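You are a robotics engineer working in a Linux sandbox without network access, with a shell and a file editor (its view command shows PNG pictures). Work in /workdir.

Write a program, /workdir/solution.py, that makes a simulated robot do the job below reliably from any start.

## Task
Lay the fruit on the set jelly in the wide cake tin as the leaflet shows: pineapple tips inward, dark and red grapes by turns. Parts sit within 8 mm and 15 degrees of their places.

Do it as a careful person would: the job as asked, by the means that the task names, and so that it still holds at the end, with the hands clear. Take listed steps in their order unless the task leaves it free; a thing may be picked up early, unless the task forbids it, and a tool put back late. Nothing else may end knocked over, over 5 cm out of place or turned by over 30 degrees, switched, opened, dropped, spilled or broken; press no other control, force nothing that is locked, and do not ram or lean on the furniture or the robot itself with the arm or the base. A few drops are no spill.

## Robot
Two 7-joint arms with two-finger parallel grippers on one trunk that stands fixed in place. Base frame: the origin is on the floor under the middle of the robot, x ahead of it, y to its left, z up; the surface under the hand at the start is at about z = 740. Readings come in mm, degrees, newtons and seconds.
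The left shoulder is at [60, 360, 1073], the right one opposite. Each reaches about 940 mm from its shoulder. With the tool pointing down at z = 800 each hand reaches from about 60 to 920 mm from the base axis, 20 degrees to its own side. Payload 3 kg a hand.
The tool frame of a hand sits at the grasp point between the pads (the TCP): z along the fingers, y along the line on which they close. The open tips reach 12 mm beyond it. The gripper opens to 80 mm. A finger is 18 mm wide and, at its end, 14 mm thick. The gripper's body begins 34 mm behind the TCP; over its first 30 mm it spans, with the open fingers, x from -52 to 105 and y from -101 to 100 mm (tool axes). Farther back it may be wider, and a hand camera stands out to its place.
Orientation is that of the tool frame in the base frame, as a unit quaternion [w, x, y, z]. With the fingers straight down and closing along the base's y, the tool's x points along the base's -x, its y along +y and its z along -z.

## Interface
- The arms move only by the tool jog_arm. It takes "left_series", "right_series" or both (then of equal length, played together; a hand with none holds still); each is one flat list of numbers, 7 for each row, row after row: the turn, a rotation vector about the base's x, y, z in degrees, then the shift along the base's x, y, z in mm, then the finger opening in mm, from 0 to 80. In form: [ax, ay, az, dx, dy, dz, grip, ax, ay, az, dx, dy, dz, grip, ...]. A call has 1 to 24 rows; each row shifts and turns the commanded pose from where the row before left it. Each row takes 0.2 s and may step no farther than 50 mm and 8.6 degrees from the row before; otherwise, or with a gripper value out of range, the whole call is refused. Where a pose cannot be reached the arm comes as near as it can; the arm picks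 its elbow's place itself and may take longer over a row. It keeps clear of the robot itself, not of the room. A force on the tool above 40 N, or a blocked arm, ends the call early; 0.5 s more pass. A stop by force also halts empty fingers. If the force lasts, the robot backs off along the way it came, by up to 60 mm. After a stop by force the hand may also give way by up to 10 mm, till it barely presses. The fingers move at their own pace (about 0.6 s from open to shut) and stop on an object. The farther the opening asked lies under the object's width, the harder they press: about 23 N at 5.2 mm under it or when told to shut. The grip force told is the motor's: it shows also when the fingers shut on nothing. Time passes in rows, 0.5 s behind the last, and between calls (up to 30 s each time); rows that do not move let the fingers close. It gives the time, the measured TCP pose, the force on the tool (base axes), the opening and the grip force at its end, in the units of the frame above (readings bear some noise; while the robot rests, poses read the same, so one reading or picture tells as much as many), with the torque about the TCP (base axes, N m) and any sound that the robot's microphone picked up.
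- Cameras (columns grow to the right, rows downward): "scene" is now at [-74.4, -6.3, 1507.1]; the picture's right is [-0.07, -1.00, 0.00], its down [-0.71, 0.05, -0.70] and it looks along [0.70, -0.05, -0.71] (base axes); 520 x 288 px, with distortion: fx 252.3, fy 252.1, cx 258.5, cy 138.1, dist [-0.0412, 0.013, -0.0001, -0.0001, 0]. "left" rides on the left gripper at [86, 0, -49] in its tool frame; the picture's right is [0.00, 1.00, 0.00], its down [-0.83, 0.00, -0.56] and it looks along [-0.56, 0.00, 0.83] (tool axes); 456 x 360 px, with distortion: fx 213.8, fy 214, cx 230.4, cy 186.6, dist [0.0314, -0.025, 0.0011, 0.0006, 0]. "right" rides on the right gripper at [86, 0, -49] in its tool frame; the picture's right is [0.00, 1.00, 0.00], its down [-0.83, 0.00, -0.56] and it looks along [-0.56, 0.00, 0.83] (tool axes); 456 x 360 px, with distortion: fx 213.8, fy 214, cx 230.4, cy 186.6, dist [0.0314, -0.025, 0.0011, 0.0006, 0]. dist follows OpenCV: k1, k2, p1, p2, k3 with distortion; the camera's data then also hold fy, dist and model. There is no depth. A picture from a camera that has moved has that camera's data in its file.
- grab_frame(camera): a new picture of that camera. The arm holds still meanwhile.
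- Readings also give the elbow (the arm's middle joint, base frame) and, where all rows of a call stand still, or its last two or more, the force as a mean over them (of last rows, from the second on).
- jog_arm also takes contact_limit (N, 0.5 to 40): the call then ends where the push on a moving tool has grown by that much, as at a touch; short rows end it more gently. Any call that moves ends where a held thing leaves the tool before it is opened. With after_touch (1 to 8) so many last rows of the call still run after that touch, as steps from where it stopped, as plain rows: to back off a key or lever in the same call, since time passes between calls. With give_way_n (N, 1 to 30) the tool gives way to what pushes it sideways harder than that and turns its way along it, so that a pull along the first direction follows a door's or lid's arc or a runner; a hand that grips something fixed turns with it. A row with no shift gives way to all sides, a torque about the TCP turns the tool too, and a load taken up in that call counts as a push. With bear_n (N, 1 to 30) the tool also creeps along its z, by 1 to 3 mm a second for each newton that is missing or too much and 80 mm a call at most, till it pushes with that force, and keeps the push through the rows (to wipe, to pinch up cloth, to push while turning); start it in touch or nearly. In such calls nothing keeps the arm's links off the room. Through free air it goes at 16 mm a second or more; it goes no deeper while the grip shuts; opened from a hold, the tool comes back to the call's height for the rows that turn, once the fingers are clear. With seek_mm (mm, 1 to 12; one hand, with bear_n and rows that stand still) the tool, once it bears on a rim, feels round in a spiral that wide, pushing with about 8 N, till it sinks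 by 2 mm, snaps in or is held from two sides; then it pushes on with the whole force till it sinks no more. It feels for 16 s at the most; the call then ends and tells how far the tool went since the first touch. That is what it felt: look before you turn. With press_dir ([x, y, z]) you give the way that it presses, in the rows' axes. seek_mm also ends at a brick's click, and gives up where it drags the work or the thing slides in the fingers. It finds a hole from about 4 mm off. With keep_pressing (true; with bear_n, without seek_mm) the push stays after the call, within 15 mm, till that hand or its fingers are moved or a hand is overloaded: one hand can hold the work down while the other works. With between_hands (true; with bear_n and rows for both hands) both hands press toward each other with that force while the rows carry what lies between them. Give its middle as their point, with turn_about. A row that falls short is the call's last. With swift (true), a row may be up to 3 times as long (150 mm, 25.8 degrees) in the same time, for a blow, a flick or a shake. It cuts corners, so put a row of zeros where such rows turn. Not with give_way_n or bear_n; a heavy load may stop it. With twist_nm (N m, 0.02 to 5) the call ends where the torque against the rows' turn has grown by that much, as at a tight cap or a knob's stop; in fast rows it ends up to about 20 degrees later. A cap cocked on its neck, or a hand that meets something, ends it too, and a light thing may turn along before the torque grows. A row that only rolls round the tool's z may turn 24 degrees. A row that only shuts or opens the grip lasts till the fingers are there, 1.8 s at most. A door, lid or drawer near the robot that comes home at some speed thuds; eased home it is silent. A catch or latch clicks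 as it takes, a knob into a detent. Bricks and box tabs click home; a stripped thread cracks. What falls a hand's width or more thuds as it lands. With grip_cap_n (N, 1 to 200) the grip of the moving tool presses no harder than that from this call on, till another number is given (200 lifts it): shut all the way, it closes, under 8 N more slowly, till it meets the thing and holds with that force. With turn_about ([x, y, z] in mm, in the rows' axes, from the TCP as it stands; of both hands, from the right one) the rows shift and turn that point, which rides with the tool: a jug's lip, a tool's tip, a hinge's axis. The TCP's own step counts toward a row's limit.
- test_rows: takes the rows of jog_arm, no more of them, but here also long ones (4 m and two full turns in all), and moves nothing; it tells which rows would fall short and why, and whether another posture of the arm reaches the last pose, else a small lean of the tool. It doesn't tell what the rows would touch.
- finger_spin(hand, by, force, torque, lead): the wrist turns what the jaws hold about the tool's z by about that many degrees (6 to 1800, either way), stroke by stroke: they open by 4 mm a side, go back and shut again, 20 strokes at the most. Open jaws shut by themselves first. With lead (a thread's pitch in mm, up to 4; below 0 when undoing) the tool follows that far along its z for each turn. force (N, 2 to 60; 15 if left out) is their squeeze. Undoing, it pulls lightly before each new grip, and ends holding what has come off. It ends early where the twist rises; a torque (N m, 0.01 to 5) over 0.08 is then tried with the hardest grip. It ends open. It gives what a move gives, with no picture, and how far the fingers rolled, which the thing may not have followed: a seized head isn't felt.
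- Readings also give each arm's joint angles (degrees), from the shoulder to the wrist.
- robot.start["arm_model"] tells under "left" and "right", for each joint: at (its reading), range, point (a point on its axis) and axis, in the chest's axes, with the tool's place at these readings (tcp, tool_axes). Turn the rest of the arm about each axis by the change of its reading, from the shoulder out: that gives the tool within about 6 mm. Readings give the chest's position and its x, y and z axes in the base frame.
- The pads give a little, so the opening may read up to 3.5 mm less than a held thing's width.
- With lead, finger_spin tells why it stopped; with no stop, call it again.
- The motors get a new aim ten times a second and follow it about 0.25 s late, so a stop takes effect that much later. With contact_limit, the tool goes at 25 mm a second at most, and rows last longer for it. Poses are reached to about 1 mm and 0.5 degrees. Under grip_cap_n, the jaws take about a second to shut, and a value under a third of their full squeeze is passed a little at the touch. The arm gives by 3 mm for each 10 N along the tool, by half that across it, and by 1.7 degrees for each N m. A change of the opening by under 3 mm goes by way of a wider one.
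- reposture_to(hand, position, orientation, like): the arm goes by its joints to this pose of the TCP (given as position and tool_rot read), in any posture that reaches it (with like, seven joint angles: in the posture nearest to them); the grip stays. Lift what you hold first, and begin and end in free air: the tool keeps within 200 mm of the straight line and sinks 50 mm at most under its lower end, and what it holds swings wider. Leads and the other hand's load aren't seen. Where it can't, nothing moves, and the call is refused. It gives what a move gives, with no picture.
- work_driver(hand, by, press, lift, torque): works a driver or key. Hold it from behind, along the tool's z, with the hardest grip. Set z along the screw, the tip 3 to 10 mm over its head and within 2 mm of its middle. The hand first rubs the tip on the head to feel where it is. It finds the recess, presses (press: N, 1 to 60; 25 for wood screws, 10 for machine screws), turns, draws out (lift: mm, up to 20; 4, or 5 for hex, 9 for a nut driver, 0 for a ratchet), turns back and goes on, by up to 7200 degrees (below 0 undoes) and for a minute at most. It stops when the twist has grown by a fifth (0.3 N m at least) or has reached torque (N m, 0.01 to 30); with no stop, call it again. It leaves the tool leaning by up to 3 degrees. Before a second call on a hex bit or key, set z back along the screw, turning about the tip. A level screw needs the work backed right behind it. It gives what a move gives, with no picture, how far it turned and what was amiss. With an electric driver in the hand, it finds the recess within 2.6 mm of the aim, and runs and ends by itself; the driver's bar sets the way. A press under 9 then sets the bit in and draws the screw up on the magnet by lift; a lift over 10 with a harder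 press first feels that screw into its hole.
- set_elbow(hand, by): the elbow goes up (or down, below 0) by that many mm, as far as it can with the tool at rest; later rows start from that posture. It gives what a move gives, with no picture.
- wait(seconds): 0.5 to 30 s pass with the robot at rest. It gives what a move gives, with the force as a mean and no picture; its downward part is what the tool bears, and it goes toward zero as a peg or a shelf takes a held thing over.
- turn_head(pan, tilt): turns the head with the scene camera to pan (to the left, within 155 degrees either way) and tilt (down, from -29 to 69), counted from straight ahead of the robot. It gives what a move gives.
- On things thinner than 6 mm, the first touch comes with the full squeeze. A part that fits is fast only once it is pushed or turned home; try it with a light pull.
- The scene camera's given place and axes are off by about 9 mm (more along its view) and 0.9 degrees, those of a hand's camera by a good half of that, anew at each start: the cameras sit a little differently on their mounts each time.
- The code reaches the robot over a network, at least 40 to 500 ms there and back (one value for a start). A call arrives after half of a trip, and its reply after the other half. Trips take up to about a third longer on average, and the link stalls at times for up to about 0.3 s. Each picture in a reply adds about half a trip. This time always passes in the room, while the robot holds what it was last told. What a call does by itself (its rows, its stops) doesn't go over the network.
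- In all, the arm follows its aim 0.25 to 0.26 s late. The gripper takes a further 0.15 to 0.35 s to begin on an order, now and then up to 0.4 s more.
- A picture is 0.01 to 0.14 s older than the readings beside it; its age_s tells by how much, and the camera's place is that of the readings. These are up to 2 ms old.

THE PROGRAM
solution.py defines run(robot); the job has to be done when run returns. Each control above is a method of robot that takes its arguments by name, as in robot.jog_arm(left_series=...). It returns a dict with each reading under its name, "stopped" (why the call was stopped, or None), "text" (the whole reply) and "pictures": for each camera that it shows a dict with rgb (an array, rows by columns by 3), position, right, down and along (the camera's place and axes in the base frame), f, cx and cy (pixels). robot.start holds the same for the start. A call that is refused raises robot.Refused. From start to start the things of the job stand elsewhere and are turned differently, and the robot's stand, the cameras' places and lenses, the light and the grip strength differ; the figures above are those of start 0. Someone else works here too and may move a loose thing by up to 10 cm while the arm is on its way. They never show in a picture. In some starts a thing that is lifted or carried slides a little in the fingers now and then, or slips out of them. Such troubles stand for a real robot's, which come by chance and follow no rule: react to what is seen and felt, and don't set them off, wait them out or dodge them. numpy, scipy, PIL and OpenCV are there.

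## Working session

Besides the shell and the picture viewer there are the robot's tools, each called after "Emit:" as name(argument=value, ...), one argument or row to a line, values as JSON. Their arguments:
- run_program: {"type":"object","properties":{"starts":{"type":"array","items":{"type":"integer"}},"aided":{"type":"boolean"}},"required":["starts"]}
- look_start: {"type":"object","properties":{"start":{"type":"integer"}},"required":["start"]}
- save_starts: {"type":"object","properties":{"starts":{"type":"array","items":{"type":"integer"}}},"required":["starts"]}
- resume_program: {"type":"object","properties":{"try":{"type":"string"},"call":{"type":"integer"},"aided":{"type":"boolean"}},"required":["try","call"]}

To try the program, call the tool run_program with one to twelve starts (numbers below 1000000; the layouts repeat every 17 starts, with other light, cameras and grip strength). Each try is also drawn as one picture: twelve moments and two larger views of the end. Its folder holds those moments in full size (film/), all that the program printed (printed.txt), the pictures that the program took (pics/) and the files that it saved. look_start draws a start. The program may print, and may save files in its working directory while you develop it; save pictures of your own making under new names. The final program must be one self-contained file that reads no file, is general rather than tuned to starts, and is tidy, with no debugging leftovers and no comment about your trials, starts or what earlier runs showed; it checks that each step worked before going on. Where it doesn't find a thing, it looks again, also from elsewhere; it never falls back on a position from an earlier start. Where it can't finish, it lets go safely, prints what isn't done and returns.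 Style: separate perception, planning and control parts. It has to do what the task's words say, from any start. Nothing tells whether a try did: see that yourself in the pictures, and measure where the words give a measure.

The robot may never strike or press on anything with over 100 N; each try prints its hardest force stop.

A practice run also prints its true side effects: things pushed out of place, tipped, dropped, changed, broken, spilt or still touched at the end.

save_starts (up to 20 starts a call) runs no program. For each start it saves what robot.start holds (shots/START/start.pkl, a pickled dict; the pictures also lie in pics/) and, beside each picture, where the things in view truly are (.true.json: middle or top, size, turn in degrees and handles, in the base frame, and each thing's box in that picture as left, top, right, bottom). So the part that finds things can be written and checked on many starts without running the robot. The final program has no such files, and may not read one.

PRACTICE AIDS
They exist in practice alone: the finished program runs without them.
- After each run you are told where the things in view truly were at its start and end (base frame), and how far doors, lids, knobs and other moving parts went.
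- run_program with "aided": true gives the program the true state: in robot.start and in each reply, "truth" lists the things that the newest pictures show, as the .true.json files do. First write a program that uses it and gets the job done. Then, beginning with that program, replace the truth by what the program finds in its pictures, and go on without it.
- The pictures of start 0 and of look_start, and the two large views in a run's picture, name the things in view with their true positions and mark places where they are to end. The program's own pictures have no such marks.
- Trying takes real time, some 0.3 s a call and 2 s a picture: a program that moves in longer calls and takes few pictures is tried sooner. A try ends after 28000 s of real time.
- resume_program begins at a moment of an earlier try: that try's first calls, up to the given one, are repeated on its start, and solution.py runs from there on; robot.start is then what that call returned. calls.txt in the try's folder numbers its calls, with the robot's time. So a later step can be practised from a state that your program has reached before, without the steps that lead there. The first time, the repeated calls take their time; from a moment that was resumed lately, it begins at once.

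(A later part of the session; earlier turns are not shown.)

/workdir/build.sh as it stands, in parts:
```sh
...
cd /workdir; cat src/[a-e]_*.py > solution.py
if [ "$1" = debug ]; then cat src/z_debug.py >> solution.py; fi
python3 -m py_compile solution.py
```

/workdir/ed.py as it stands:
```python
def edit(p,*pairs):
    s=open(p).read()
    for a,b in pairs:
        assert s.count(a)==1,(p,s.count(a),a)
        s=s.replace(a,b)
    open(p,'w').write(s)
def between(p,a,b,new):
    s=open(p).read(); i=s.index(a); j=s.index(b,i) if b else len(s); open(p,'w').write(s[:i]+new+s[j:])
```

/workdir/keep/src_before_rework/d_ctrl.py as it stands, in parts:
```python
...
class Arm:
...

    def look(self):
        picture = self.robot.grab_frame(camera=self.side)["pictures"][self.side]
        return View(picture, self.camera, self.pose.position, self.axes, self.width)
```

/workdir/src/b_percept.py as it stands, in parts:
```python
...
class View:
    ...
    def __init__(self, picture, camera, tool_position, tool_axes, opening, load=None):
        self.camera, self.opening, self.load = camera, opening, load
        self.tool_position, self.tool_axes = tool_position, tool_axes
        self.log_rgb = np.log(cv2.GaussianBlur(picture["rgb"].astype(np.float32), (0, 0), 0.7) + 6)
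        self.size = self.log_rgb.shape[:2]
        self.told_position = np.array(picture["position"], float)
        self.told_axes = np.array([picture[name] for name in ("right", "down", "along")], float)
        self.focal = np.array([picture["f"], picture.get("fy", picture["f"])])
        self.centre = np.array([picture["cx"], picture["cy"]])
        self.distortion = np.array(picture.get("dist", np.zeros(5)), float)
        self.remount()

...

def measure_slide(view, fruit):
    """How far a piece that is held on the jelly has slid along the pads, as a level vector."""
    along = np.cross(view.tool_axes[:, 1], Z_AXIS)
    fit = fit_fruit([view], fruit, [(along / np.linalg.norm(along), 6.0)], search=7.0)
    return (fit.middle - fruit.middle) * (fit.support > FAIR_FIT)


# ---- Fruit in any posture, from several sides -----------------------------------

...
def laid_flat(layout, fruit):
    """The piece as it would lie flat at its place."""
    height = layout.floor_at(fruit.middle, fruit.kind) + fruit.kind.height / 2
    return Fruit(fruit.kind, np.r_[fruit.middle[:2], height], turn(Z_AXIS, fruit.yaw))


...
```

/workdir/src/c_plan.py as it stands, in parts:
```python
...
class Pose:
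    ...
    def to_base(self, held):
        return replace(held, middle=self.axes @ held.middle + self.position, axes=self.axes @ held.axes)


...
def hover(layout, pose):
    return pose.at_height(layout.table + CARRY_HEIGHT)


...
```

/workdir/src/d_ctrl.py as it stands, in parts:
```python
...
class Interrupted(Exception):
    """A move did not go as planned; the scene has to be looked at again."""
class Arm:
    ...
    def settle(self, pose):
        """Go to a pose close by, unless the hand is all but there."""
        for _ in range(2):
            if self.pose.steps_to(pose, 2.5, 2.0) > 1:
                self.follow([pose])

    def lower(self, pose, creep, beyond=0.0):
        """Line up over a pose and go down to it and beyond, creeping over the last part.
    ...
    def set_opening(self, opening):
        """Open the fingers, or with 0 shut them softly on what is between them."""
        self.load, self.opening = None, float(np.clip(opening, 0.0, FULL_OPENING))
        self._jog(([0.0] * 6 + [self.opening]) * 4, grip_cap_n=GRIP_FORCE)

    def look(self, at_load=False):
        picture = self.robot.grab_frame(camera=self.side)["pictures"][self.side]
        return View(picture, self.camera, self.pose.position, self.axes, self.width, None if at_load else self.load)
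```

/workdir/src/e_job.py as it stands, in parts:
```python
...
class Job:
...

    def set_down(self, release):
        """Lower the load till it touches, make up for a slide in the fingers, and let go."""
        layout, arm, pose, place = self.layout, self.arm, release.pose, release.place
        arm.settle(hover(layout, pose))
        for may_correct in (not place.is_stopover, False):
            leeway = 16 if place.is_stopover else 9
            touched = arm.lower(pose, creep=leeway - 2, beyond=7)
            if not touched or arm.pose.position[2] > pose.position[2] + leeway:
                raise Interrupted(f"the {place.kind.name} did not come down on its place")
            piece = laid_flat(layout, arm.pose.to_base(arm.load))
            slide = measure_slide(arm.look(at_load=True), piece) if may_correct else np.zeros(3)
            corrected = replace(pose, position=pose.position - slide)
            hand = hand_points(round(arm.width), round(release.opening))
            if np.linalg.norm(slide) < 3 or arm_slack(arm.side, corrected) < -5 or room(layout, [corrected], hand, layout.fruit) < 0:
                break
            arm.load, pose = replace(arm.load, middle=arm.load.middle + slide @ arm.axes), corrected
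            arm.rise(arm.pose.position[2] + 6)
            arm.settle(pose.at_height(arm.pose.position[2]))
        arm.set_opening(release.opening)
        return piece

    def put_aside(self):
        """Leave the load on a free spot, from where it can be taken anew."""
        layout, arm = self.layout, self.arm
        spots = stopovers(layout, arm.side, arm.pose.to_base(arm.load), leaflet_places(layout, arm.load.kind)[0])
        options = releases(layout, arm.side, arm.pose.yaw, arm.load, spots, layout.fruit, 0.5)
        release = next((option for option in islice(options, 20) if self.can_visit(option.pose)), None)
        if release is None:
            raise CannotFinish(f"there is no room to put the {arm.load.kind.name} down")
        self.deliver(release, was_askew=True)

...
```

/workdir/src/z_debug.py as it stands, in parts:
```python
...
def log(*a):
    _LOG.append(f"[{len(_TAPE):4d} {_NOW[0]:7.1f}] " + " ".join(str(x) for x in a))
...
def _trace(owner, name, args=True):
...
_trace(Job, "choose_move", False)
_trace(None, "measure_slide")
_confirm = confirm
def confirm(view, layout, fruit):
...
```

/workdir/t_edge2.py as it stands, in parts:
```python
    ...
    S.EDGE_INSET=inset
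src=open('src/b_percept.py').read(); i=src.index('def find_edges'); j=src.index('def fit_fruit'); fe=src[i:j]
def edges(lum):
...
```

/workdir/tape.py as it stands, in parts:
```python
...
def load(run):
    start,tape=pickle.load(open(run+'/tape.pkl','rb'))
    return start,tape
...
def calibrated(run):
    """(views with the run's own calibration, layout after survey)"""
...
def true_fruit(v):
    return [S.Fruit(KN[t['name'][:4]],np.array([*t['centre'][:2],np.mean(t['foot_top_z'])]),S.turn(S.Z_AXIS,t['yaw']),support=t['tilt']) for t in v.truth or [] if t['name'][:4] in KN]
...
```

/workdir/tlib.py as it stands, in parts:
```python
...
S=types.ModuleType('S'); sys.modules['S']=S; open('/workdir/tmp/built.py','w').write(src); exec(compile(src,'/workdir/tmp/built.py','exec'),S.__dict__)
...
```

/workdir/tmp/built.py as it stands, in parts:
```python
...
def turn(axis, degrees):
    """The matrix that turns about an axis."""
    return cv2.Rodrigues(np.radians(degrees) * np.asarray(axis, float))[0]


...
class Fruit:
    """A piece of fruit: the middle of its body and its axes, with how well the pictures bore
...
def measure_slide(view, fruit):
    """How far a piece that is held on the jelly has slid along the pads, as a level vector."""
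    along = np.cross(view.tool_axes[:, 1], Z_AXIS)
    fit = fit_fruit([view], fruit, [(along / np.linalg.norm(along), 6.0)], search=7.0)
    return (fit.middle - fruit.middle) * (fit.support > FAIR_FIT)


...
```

```bash
cd /workdir && cat tape.py; cat bench.py; grep -v "jog\|confirm" runs/021_start26/log.txt | cut -c1-170 | sed -n 1,30p
```

```text
"""load a debug run's tape: T=load(run); views_of(run, cams) gives Views in call order with .n (call index)"""
from tlib import *
import json,cv2,os,pickle
def load(run):
    start,tape=pickle.load(open(run+'/tape.pkl','rb'))
    return start,tape
def pic_numbers(run): return sorted((int(f.split('_')[0]),f.split('_')[1][:-4]) for f in os.listdir(run+'/pics') if f.endswith('.png') and not f.startswith('000') and 'scene' not in f)
def with_pictures(run):
    start,tape=load(run); N=pic_numbers(run); k=0
    for name,kw,r in tape:
        if name=='grab_frame' and k<len(N):
            n,side=N[k]; k+=1
            r['pictures'][side]['rgb']=cv2.imread(f'{run}/pics/{n:03d}_{side}.png')[...,::-1].copy()
    return start,tape
def views_of(run,C=None):
    C=C or {h:S.Camera() for h in S.SIDES}
    start,tape=with_pictures(run); out=[]; last={h:start for h in S.SIDES}
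    for i,(name,kw,r) in enumerate(tape):
        if name=='jog_arm' and isinstance(r,dict):
            for h in S.SIDES:
                if h+'_position' in r: last[h]=r
        if name=='grab_frame':
            h=kw['camera']; p=r['pictures'][h]; L=last[h]; q=L[h+'_tool_rot']
            v=S.View(p,C[h],np.array(L[h+'_position']),Rotation.from_quat([*q[1:],q[0]]).as_matrix(),L[h+'_gripper_width'])
            v.p=p; v.n=i+1; v.side=h; v.reply=r; v.truth=r.get('truth'); out.append(v)
    return out,C
class Replay:
    class Refused(Exception): pass
    def __init__(self,run):
        self.start,self.tape=with_pictures(run); self.i=0
    def __getattr__(self,name):
        def call(**kw):
            if self.i>=len(self.tape): raise TimeoutError('end of tape')
            n,k,r=self.tape[self.i]; self.i+=1
            if n!=name: raise TimeoutError(f'diverged at {self.i}: {name} vs {n}')
            if isinstance(r,str): raise self.Refused(r)
            return r
        return call
import functools
@functools.lru_cache(None)
def calibrated(run):
    """(views with the run's own calibration, layout after survey)"""
    f=run+'/cal.pkl'
    if not os.path.exists(f):
        V,C=views_of(run); L=S.Layout(); hi=V[:8]
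        for h in C: C[h].table_colour=S.measure_table_colour([v for v in hi if v.side==h])
        S.find_footings(L,hi); W={h:[v for v in V[:18] if v.side==h] for h in C}
        L.table+=np.mean([S.calibrate(C[h],W[h],L,False) for h in C])
        for h in C: S.calibrate(C[h],W[h],L,True)
        S.find_footings(L,hi)
        pickle.dump(({h:vars(C[h]) for h in C},L.table,vars(L.tin),vars(L.leaflet),[vars(t) for t in L.trays]),open(f,'wb'))
    c,table,tin,lf,tr=pickle.load(open(f,'rb'))
    C={h:S.Camera(**c[h]) for h in c}
    return views_of(run,C)[0],S.Layout(table,S.Footing(**tin),S.Footing(**lf),[S.Footing(**t) for t in tr])
def true_fruit(v):
    return [S.Fruit(KN[t['name'][:4]],np.array([*t['centre'][:2],np.mean(t['foot_top_z'])]),S.turn(S.Z_AXIS,t['yaw']),support=t['tilt']) for t in v.truth or [] if t['name'][:4] in KN]
def crop(v,fruits,centre,half=70,size=300,gamma=.7,colours=((255,0,255),(0,255,255),(255,255,255))):
    im=(255*(v.p['rgb']/255.)**gamma).astype(np.uint8); c=v.project(centre); k=size/(2*half)
    M=np.array([[k,0,size/2-k*c[0]],[0,k,size/2-k*c[1]]]); o=cv2.warpAffine(im,M,(size,size),flags=cv2.INTER_CUBIC)
    e=cv2.morphologyEx((cv2.warpAffine(v.clear,M,(size,size))>.5).astype(np.uint8),cv2.MORPH_GRADIENT,np.ones((2,2)))>0; o[e]=(0,120,255)
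    for f,col in zip(fruits,colours):
        _,px,_=S.silhouette(v,f); cv2.polylines(o,[((px*k+M[:,2])*16).astype(np.int32)],True,col,1,cv2.LINE_AA,4)
    cv2.putText(o,str(v.n),(3,12),0,.45,(255,255,255)); return o
from tape import *
import sys,collections,random
def cases(runs,per=14):
    out=collections.defaultdict(list)
    for run in runs:
        V,L=calibrated('keep/'+run); loc=collections.defaultdict(list)
        for v in V[18:]:
            tin=[t for t in v.truth or [] if t['name'][:4]=='wide']
            if tin: L.tin=S.Footing(np.array(tin[0]['centre'][:2]))
            for f in true_fruit(v):
                if f.support>1 or np.linalg.norm(f.middle-v.tool_position)<45 or v.shows(f.points)<.9 or not .85<v.pixels_per_mm(f.middle)<1.8 or v.opening<30 and 0: continue
                fl=round(f.foot-740)
                if fl not in (0,4,16,28) or not S.in_sight(v,L,f.middle): continue
                loc[f.kind.name[:6],fl].append((v,f))
        for k,c in loc.items():
            random.Random(0).shuffle(c); out[k]+=c[:per]
    return out
def report(C,only=None):
    rng=np.random.default_rng(0); bad=[]
    for k in sorted(C):
        if only and k[0][:3] not in only: continue
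        R=[]
        for v,f in C[k]:
            g=S.replace(f,middle=f.middle+np.r_[rng.uniform(-2,2,2),0]); fit=S.fit_lying([v],g,5.)
            d=fit.middle-f.middle; u=(f.middle-v.position)[:2]; u/=np.linalg.norm(u)
            R.append((fit.support,np.linalg.norm(d),d[:2]@u)); bad.append((fit.support,v,f,fit))
        R=np.array(R); print(k,len(R),'support p5/25/50',np.percentile(R[:,0],[5,25,50]).round(2),'err50/95',np.percentile(R[:,1],[50,95]).round(1),'away bias %.1f'%R[:,2].mean())
    return sorted(bad,key=lambda b:b[0])
RUNS=['020_start24','020_start13','020_start17']
if __name__=='__main__':
    bad=report(cases(RUNS),sys.argv[1:])
    import show; ims=[]
    for s,v,f,fit in bad[:32]:
        im=crop(v,[fit],f.middle,half=40,size=190,gamma=.6); cv2.putText(im,'%.2f'%s,(140,12),0,.45,(255,255,0)); ims.append(im)
    show.sheet(ims,8)
[   0     0.0] > survey
[  27    30.4] > calibrate right [View, View, View ..4]
[  42    55.2] < calibrate -0.21
[  42    55.2] > calibrate left [View, View, View ..4]
[  59    81.8] < calibrate -0.36
[  59    81.8] > inspect_tin
[  59    81.8] > find_tin
[  68   123.0] < find_tin [View, View, View]
[  68   123.0] REVIEW 3 [624.0, 87.3, 755.7] tin Footing([624.0, 87.3] 0.0 s0.28) cpu 0.1
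[  68   123.0] > move_one [strawberry[858.2, 380.6, 758.7] yaw 0 tilt 0 s0.97]
[  70   123.0] < choose_move [Grip(left strawberry[858.2, 380.6, 758.7] yaw 0 tilt 0 s0.97 P[858.2, 380.6, 755.8] y-40 l-12 b0 open 51.0 stop False), Release(Place([624.0
[  70   123.0] > approach Grip(left strawberry[858.2, 380.6, 758.7] yaw 0 tilt 0 s0.97 P[858.2, 380.6, 755.8] y-40 l-12 b0 open 51.0 stop False) [Place([624.0, 87.3, 755.
[  74   127.5] < choose_move [Grip(left strawberry[858.5, 380.2, 758.7] yaw 0 tilt 0 s0.95 P[858.5, 380.2, 755.8] y-40 l-12 b0 open 51.0 stop False), Release(Place([624.0
[  74   127.5] < approach [Grip(left strawberry[858.5, 380.2, 758.7] yaw 0 tilt 0 s0.95 P[858.5, 380.2, 755.8] y-40 l-12 b0 open 51.0 stop False), Release(Place([624.0, 8
[  74   127.5] > take Grip(left strawberry[858.5, 380.2, 758.7] yaw 0 tilt 0 s0.95 P[858.5, 380.2, 755.8] y-40 l-12 b0 open 51.0 stop False)
[  77   136.1] > deliver Release(Place([624.0, 87.3, 755.7] -90) P[624.0, 87.3, 771.8] y-40 l-12 b-0 open 47.0) False
[  79   138.9]    TRUTH hulled strawberry (627.0, 86.0, 833.0) 102.0 1
[  79   138.9] > set_down Release(Place([624.0, 87.3, 755.7] -90) P[624.0, 87.3, 771.8] y-40 l-12 b-0 open 47.0)
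[  81   143.3]    TRUTH hulled strawberry (622.0, 87.0, 775.0) 102.0 0
[  81   143.3] > measure_slide View strawberry[621.7, 87.5, 774.7] yaw 0 tilt 0 s0.00
[  81   143.3] < measure_slide [2.7, -2.3, 0.0]
[  84   148.2] < set_down strawberry[622.4, 86.8, 774.7] yaw -0 tilt 0 s0.00
[  86   149.6]    TRUTH hulled strawberry (620.0, 89.0, 775.0) 102.0 0
[  86   149.6] < deliver strawberry[620.1, 88.0, 774.7] yaw -0 tilt 0 s0.96
[  86   149.6] LAID strawberry[620.1, 88.0, 774.7] yaw -0 tilt 0 s0.96 want Place([624.0, 87.3, 755.7] -90) misfit 0.50
[  88   149.6] < choose_move [Grip(left strawberry[620.1, 88.0, 774.7] yaw -0 tilt 0 s0.96 P[620.1, 88.0, 770.2] y-40 l0 b0 open 51.0 stop False), Release(Place([624.0, 8
[  88   149.6] > take Grip(left strawberry[620.1, 88.0, 774.7] yaw -0 tilt 0 s0.96 P[620.1, 88.0, 770.2] y-40 l0 b0 open 51.0 stop False)
[  92   159.6] > deliver Release(Place([624.0, 87.3, 755.7] -90) P[624.0, 87.3, 770.2] y-40 l0 b-0 open 47.0) False
[  94   160.8]    TRUTH hulled strawberry (624.0, 86.0, 834.0) 102.0 0
[  94   160.8] > set_down Release(Place([624.0, 87.3, 755.7] -90) P[624.0, 87.3, 770.2] y-40 l0 b-0 open 47.0)
```

```bash
cd /workdir && cp -r runs/021_* keep/ && cat > t_slide.py <<'EOF'
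from tape import *
import re
def slide_cases(d):
    V,L=calibrated(d); V={v.n:v for v in V}; log=open(d+'/log.txt').read().splitlines(); out=[]
    for i,l in enumerate(log):
        m=re.match(r'\[ *(\d+) .*> measure_slide View (\w+)(\[.*?\]) yaw (\S+)',l)
        if m:
            v=V[int(m[1])]; p=np.array(eval(m[3])); s=np.array(eval(log[i+1].split('measure_slide ')[1]))
            T=[t for t in true_fruit(v) if t.kind.name.startswith(m[2]) and np.linalg.norm(t.middle-p)<15]
            if T: out.append((v,S.Fruit(T[0].kind,p,S.turn(S.Z_AXIS,float(m[4]))),T[0],s))
    return out
if __name__=='__main__':
  for d in sorted(glob.glob(f'/workdir/keep/{sys.argv[1]}*')):
    print(d[-11:],[(h,c['shift'].round(1).tolist()) for h,c in (calibrated(d) and pickle.load(open(d+'/cal.pkl','rb'))[0]).items()])
    print('  '.join(f"{v.side[0]}{p.kind.name[:2]} {((t.middle-p.middle)@v.tool_axes)[0]:.1f}/{(S.measure_slide(v,p)@v.tool_axes)[0]:.1f}" for v,p,t,s in slide_cases(d)))
EOF
OMP_NUM_THREADS=1 python3 t_slide.py 02
```

```text
020_start13 [('left', [-0.1, 6.5, -3.0]), ('right', [2.0, -0.3, -2.5])]
lst -0.6/-0.1  lpi -0.3/0.4  lpi -0.7/-1.4  lpi 0.1/1.9  lpi 2.2/2.9  lpi 0.1/1.0  lpi 0.4/0.0  lpi -0.8/0.4  lki 0.5/1.3  lki -0.4/2.0  lki -0.2/1.4  lki -0.6/1.4  rki 2.0/4.1  lki 1.5/1.9  lda -1.1/0.0  lda 0.4/-0.4  lda 0.4/0.0
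020_start17 [('left', [1.4, -1.5, 7.6]), ('right', [2.1, -1.5, 2.8])]
lst -0.7/-0.5  lpi -0.1/1.7  lpi -1.5/-0.4  lpi 0.1/1.3  lpi -2.2/-1.9  lpi -0.8/1.0  lpi -0.5/0.2  lpi 0.0/-0.2  lki -1.3/-1.5  rki -0.4/-1.6  rki -0.0/-0.0  rki -0.8/-1.3  rki -0.6/1.1  rki -1.7/-2.0  lda -1.4/-1.5  lda -0.3/0.5
020_start21 [('left', [-0.5, -0.7, 1.0]), ('right', [-1.1, 5.8, -19.3])]

020_start24 [('left', [2.5, 3.4, -4.4]), ('right', [5.0, -0.0, 2.5])]
lst 1.2/-0.3  lpi -0.7/1.2  lpi -1.3/-0.9  lpi 0.3/0.5  lpi -1.5/-1.0  lpi 1.8/2.1  lpi -0.5/-0.6  lpi 1.9/1.3  lpi -3.2/-1.2  lpi -0.5/-0.6  lki -0.8/0.7  rki 2.0/2.1  rki 1.4/1.3  rki -0.1/0.3  rki 1.4/2.3  rki 0.6/2.3  lda -0.1/0.0  rda -0.5/-0.8  rda -0.8/-0.9
021_start19 [('left', [1.1, 3.3, 3.8]), ('right', [-0.1, 1.6, 4.0])]
lst -0.3/-1.8  lpi -0.1/-2.5  lpi 0.0/-1.8  lpi -0.4/-0.6  lpi -0.8/-1.2  lpi 1.4/2.2  lpi -0.1/0.1  lpi 1.4/-0.1  lki -0.4/-0.1  lki -1.6/-1.3  lki -0.5/1.4  rki -0.9/0.3  rki 1.5/2.9  rki -1.3/-0.6  lda 0.9/0.3  lda 0.0/0.2  lda 0.2/0.0  lre -0.3/-0.8  rre 0.8/-0.5  rre 0.9/1.4
021_start21 [('left', [0.8, 0.1, 1.9]), ('right', [-0.9, 5.5, -19.2])]
lst 0.3/-1.4  lpi -2.8/-2.6  lpi -1.7/-0.5  lpi -0.9/-0.8  lpi -1.1/-1.4  lpi -1.0/0.1  lpi 2.2/3.0  lpi 3.3/0.3  lpi -1.3/-3.3  lki -1.5/-2.5  lki 0.4/-0.3  lki 1.2/2.5  rki -0.7/3.1  rki 0.3/0.6  lki -1.7/-0.4  lda 2.9/1.0  lda -1.6/-1.5  lre 1.2/1.1
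021_start23 [('left', [-7.8, 0.4, 5.6]), ('right', [2.2, 2.6, -5.6])]
lst 2.3/-0.2  lpi -0.5/-0.6  lpi 1.4/1.7  lpi -1.1/-1.0  lpi 3.6/2.4  lpi -0.3/0.4  lpi 0.6/-5.3  lki -1.4/-0.5  lki -0.3/0.8  rki 0.7/-0.3  rki 1.4/0.0  rki 1.2/1.7  rki 0.0/-1.3  lda -3.1/-4.2  lda -0.3/0.0  lre -2.9/-4.1
021_start26 [('left', [-1.7, 0.5, 3.3]), ('right', [-1.0, -2.0, 8.8])]
lst -0.6/-3.5  lst 0.3/-0.9  lpi -1.0/-4.3  lpi 0.4/-3.0  lpi -0.8/-0.5  lpi 0.0/-3.9  lpi -1.6/-1.7  lpi 1.8/-3.6  lpi 1.8/-4.4  lpi 0.5/-4.6  lpi -0.8/-4.2  lpi 1.2/-1.2  lpi 0.4/-0.2  lki 0.5/0.9  lki -3.0/-2.9  lki -0.7/-0.4  rki 1.3/3.0  rki -1.8/1.3  rki 0.5/2.5  lda -0.3/-1.1  lda 1.4/-0.0  lda 0.3/0.0  lre -1.6/-1.0
```

```bash
cd /workdir && cat > /tmp/e.py <<'EOF'
from ed import *
between('src/b_percept.py','def measure_slide(view, fruit):','# ---- Fruit in any posture','')
between('src/e_job.py','    def set_down(self, release):','    def put_aside(self):','''    def set_down(self, release):
        """Lower the load till it touches, and let go."""
        layout, arm, pose, place = self.layout, self.arm, release.pose, release.place
        arm.settle(hover(layout, pose))
        leeway = 16 if place.is_stopover else 9
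        if not arm.lower(pose, creep=leeway - 2, beyond=7) or arm.pose.position[2] > pose.position[2] + leeway:
            raise Interrupted(f"the {place.kind.name} did not come down on its place")
        piece = laid_flat(layout, arm.pose.to_base(arm.load))
        arm.set_opening(release.opening)
        return piece

''')
edit('src/d_ctrl.py',("def look(self, at_load=False):","def look(self):"),("None if at_load else self.load","self.load"))
edit('src/z_debug.py',('_trace(None, "measure_slide")\n',''))
EOF
PYTHONPATH=. python3 /tmp/e.py && ./build.sh debug
```

```text
(no output)
```

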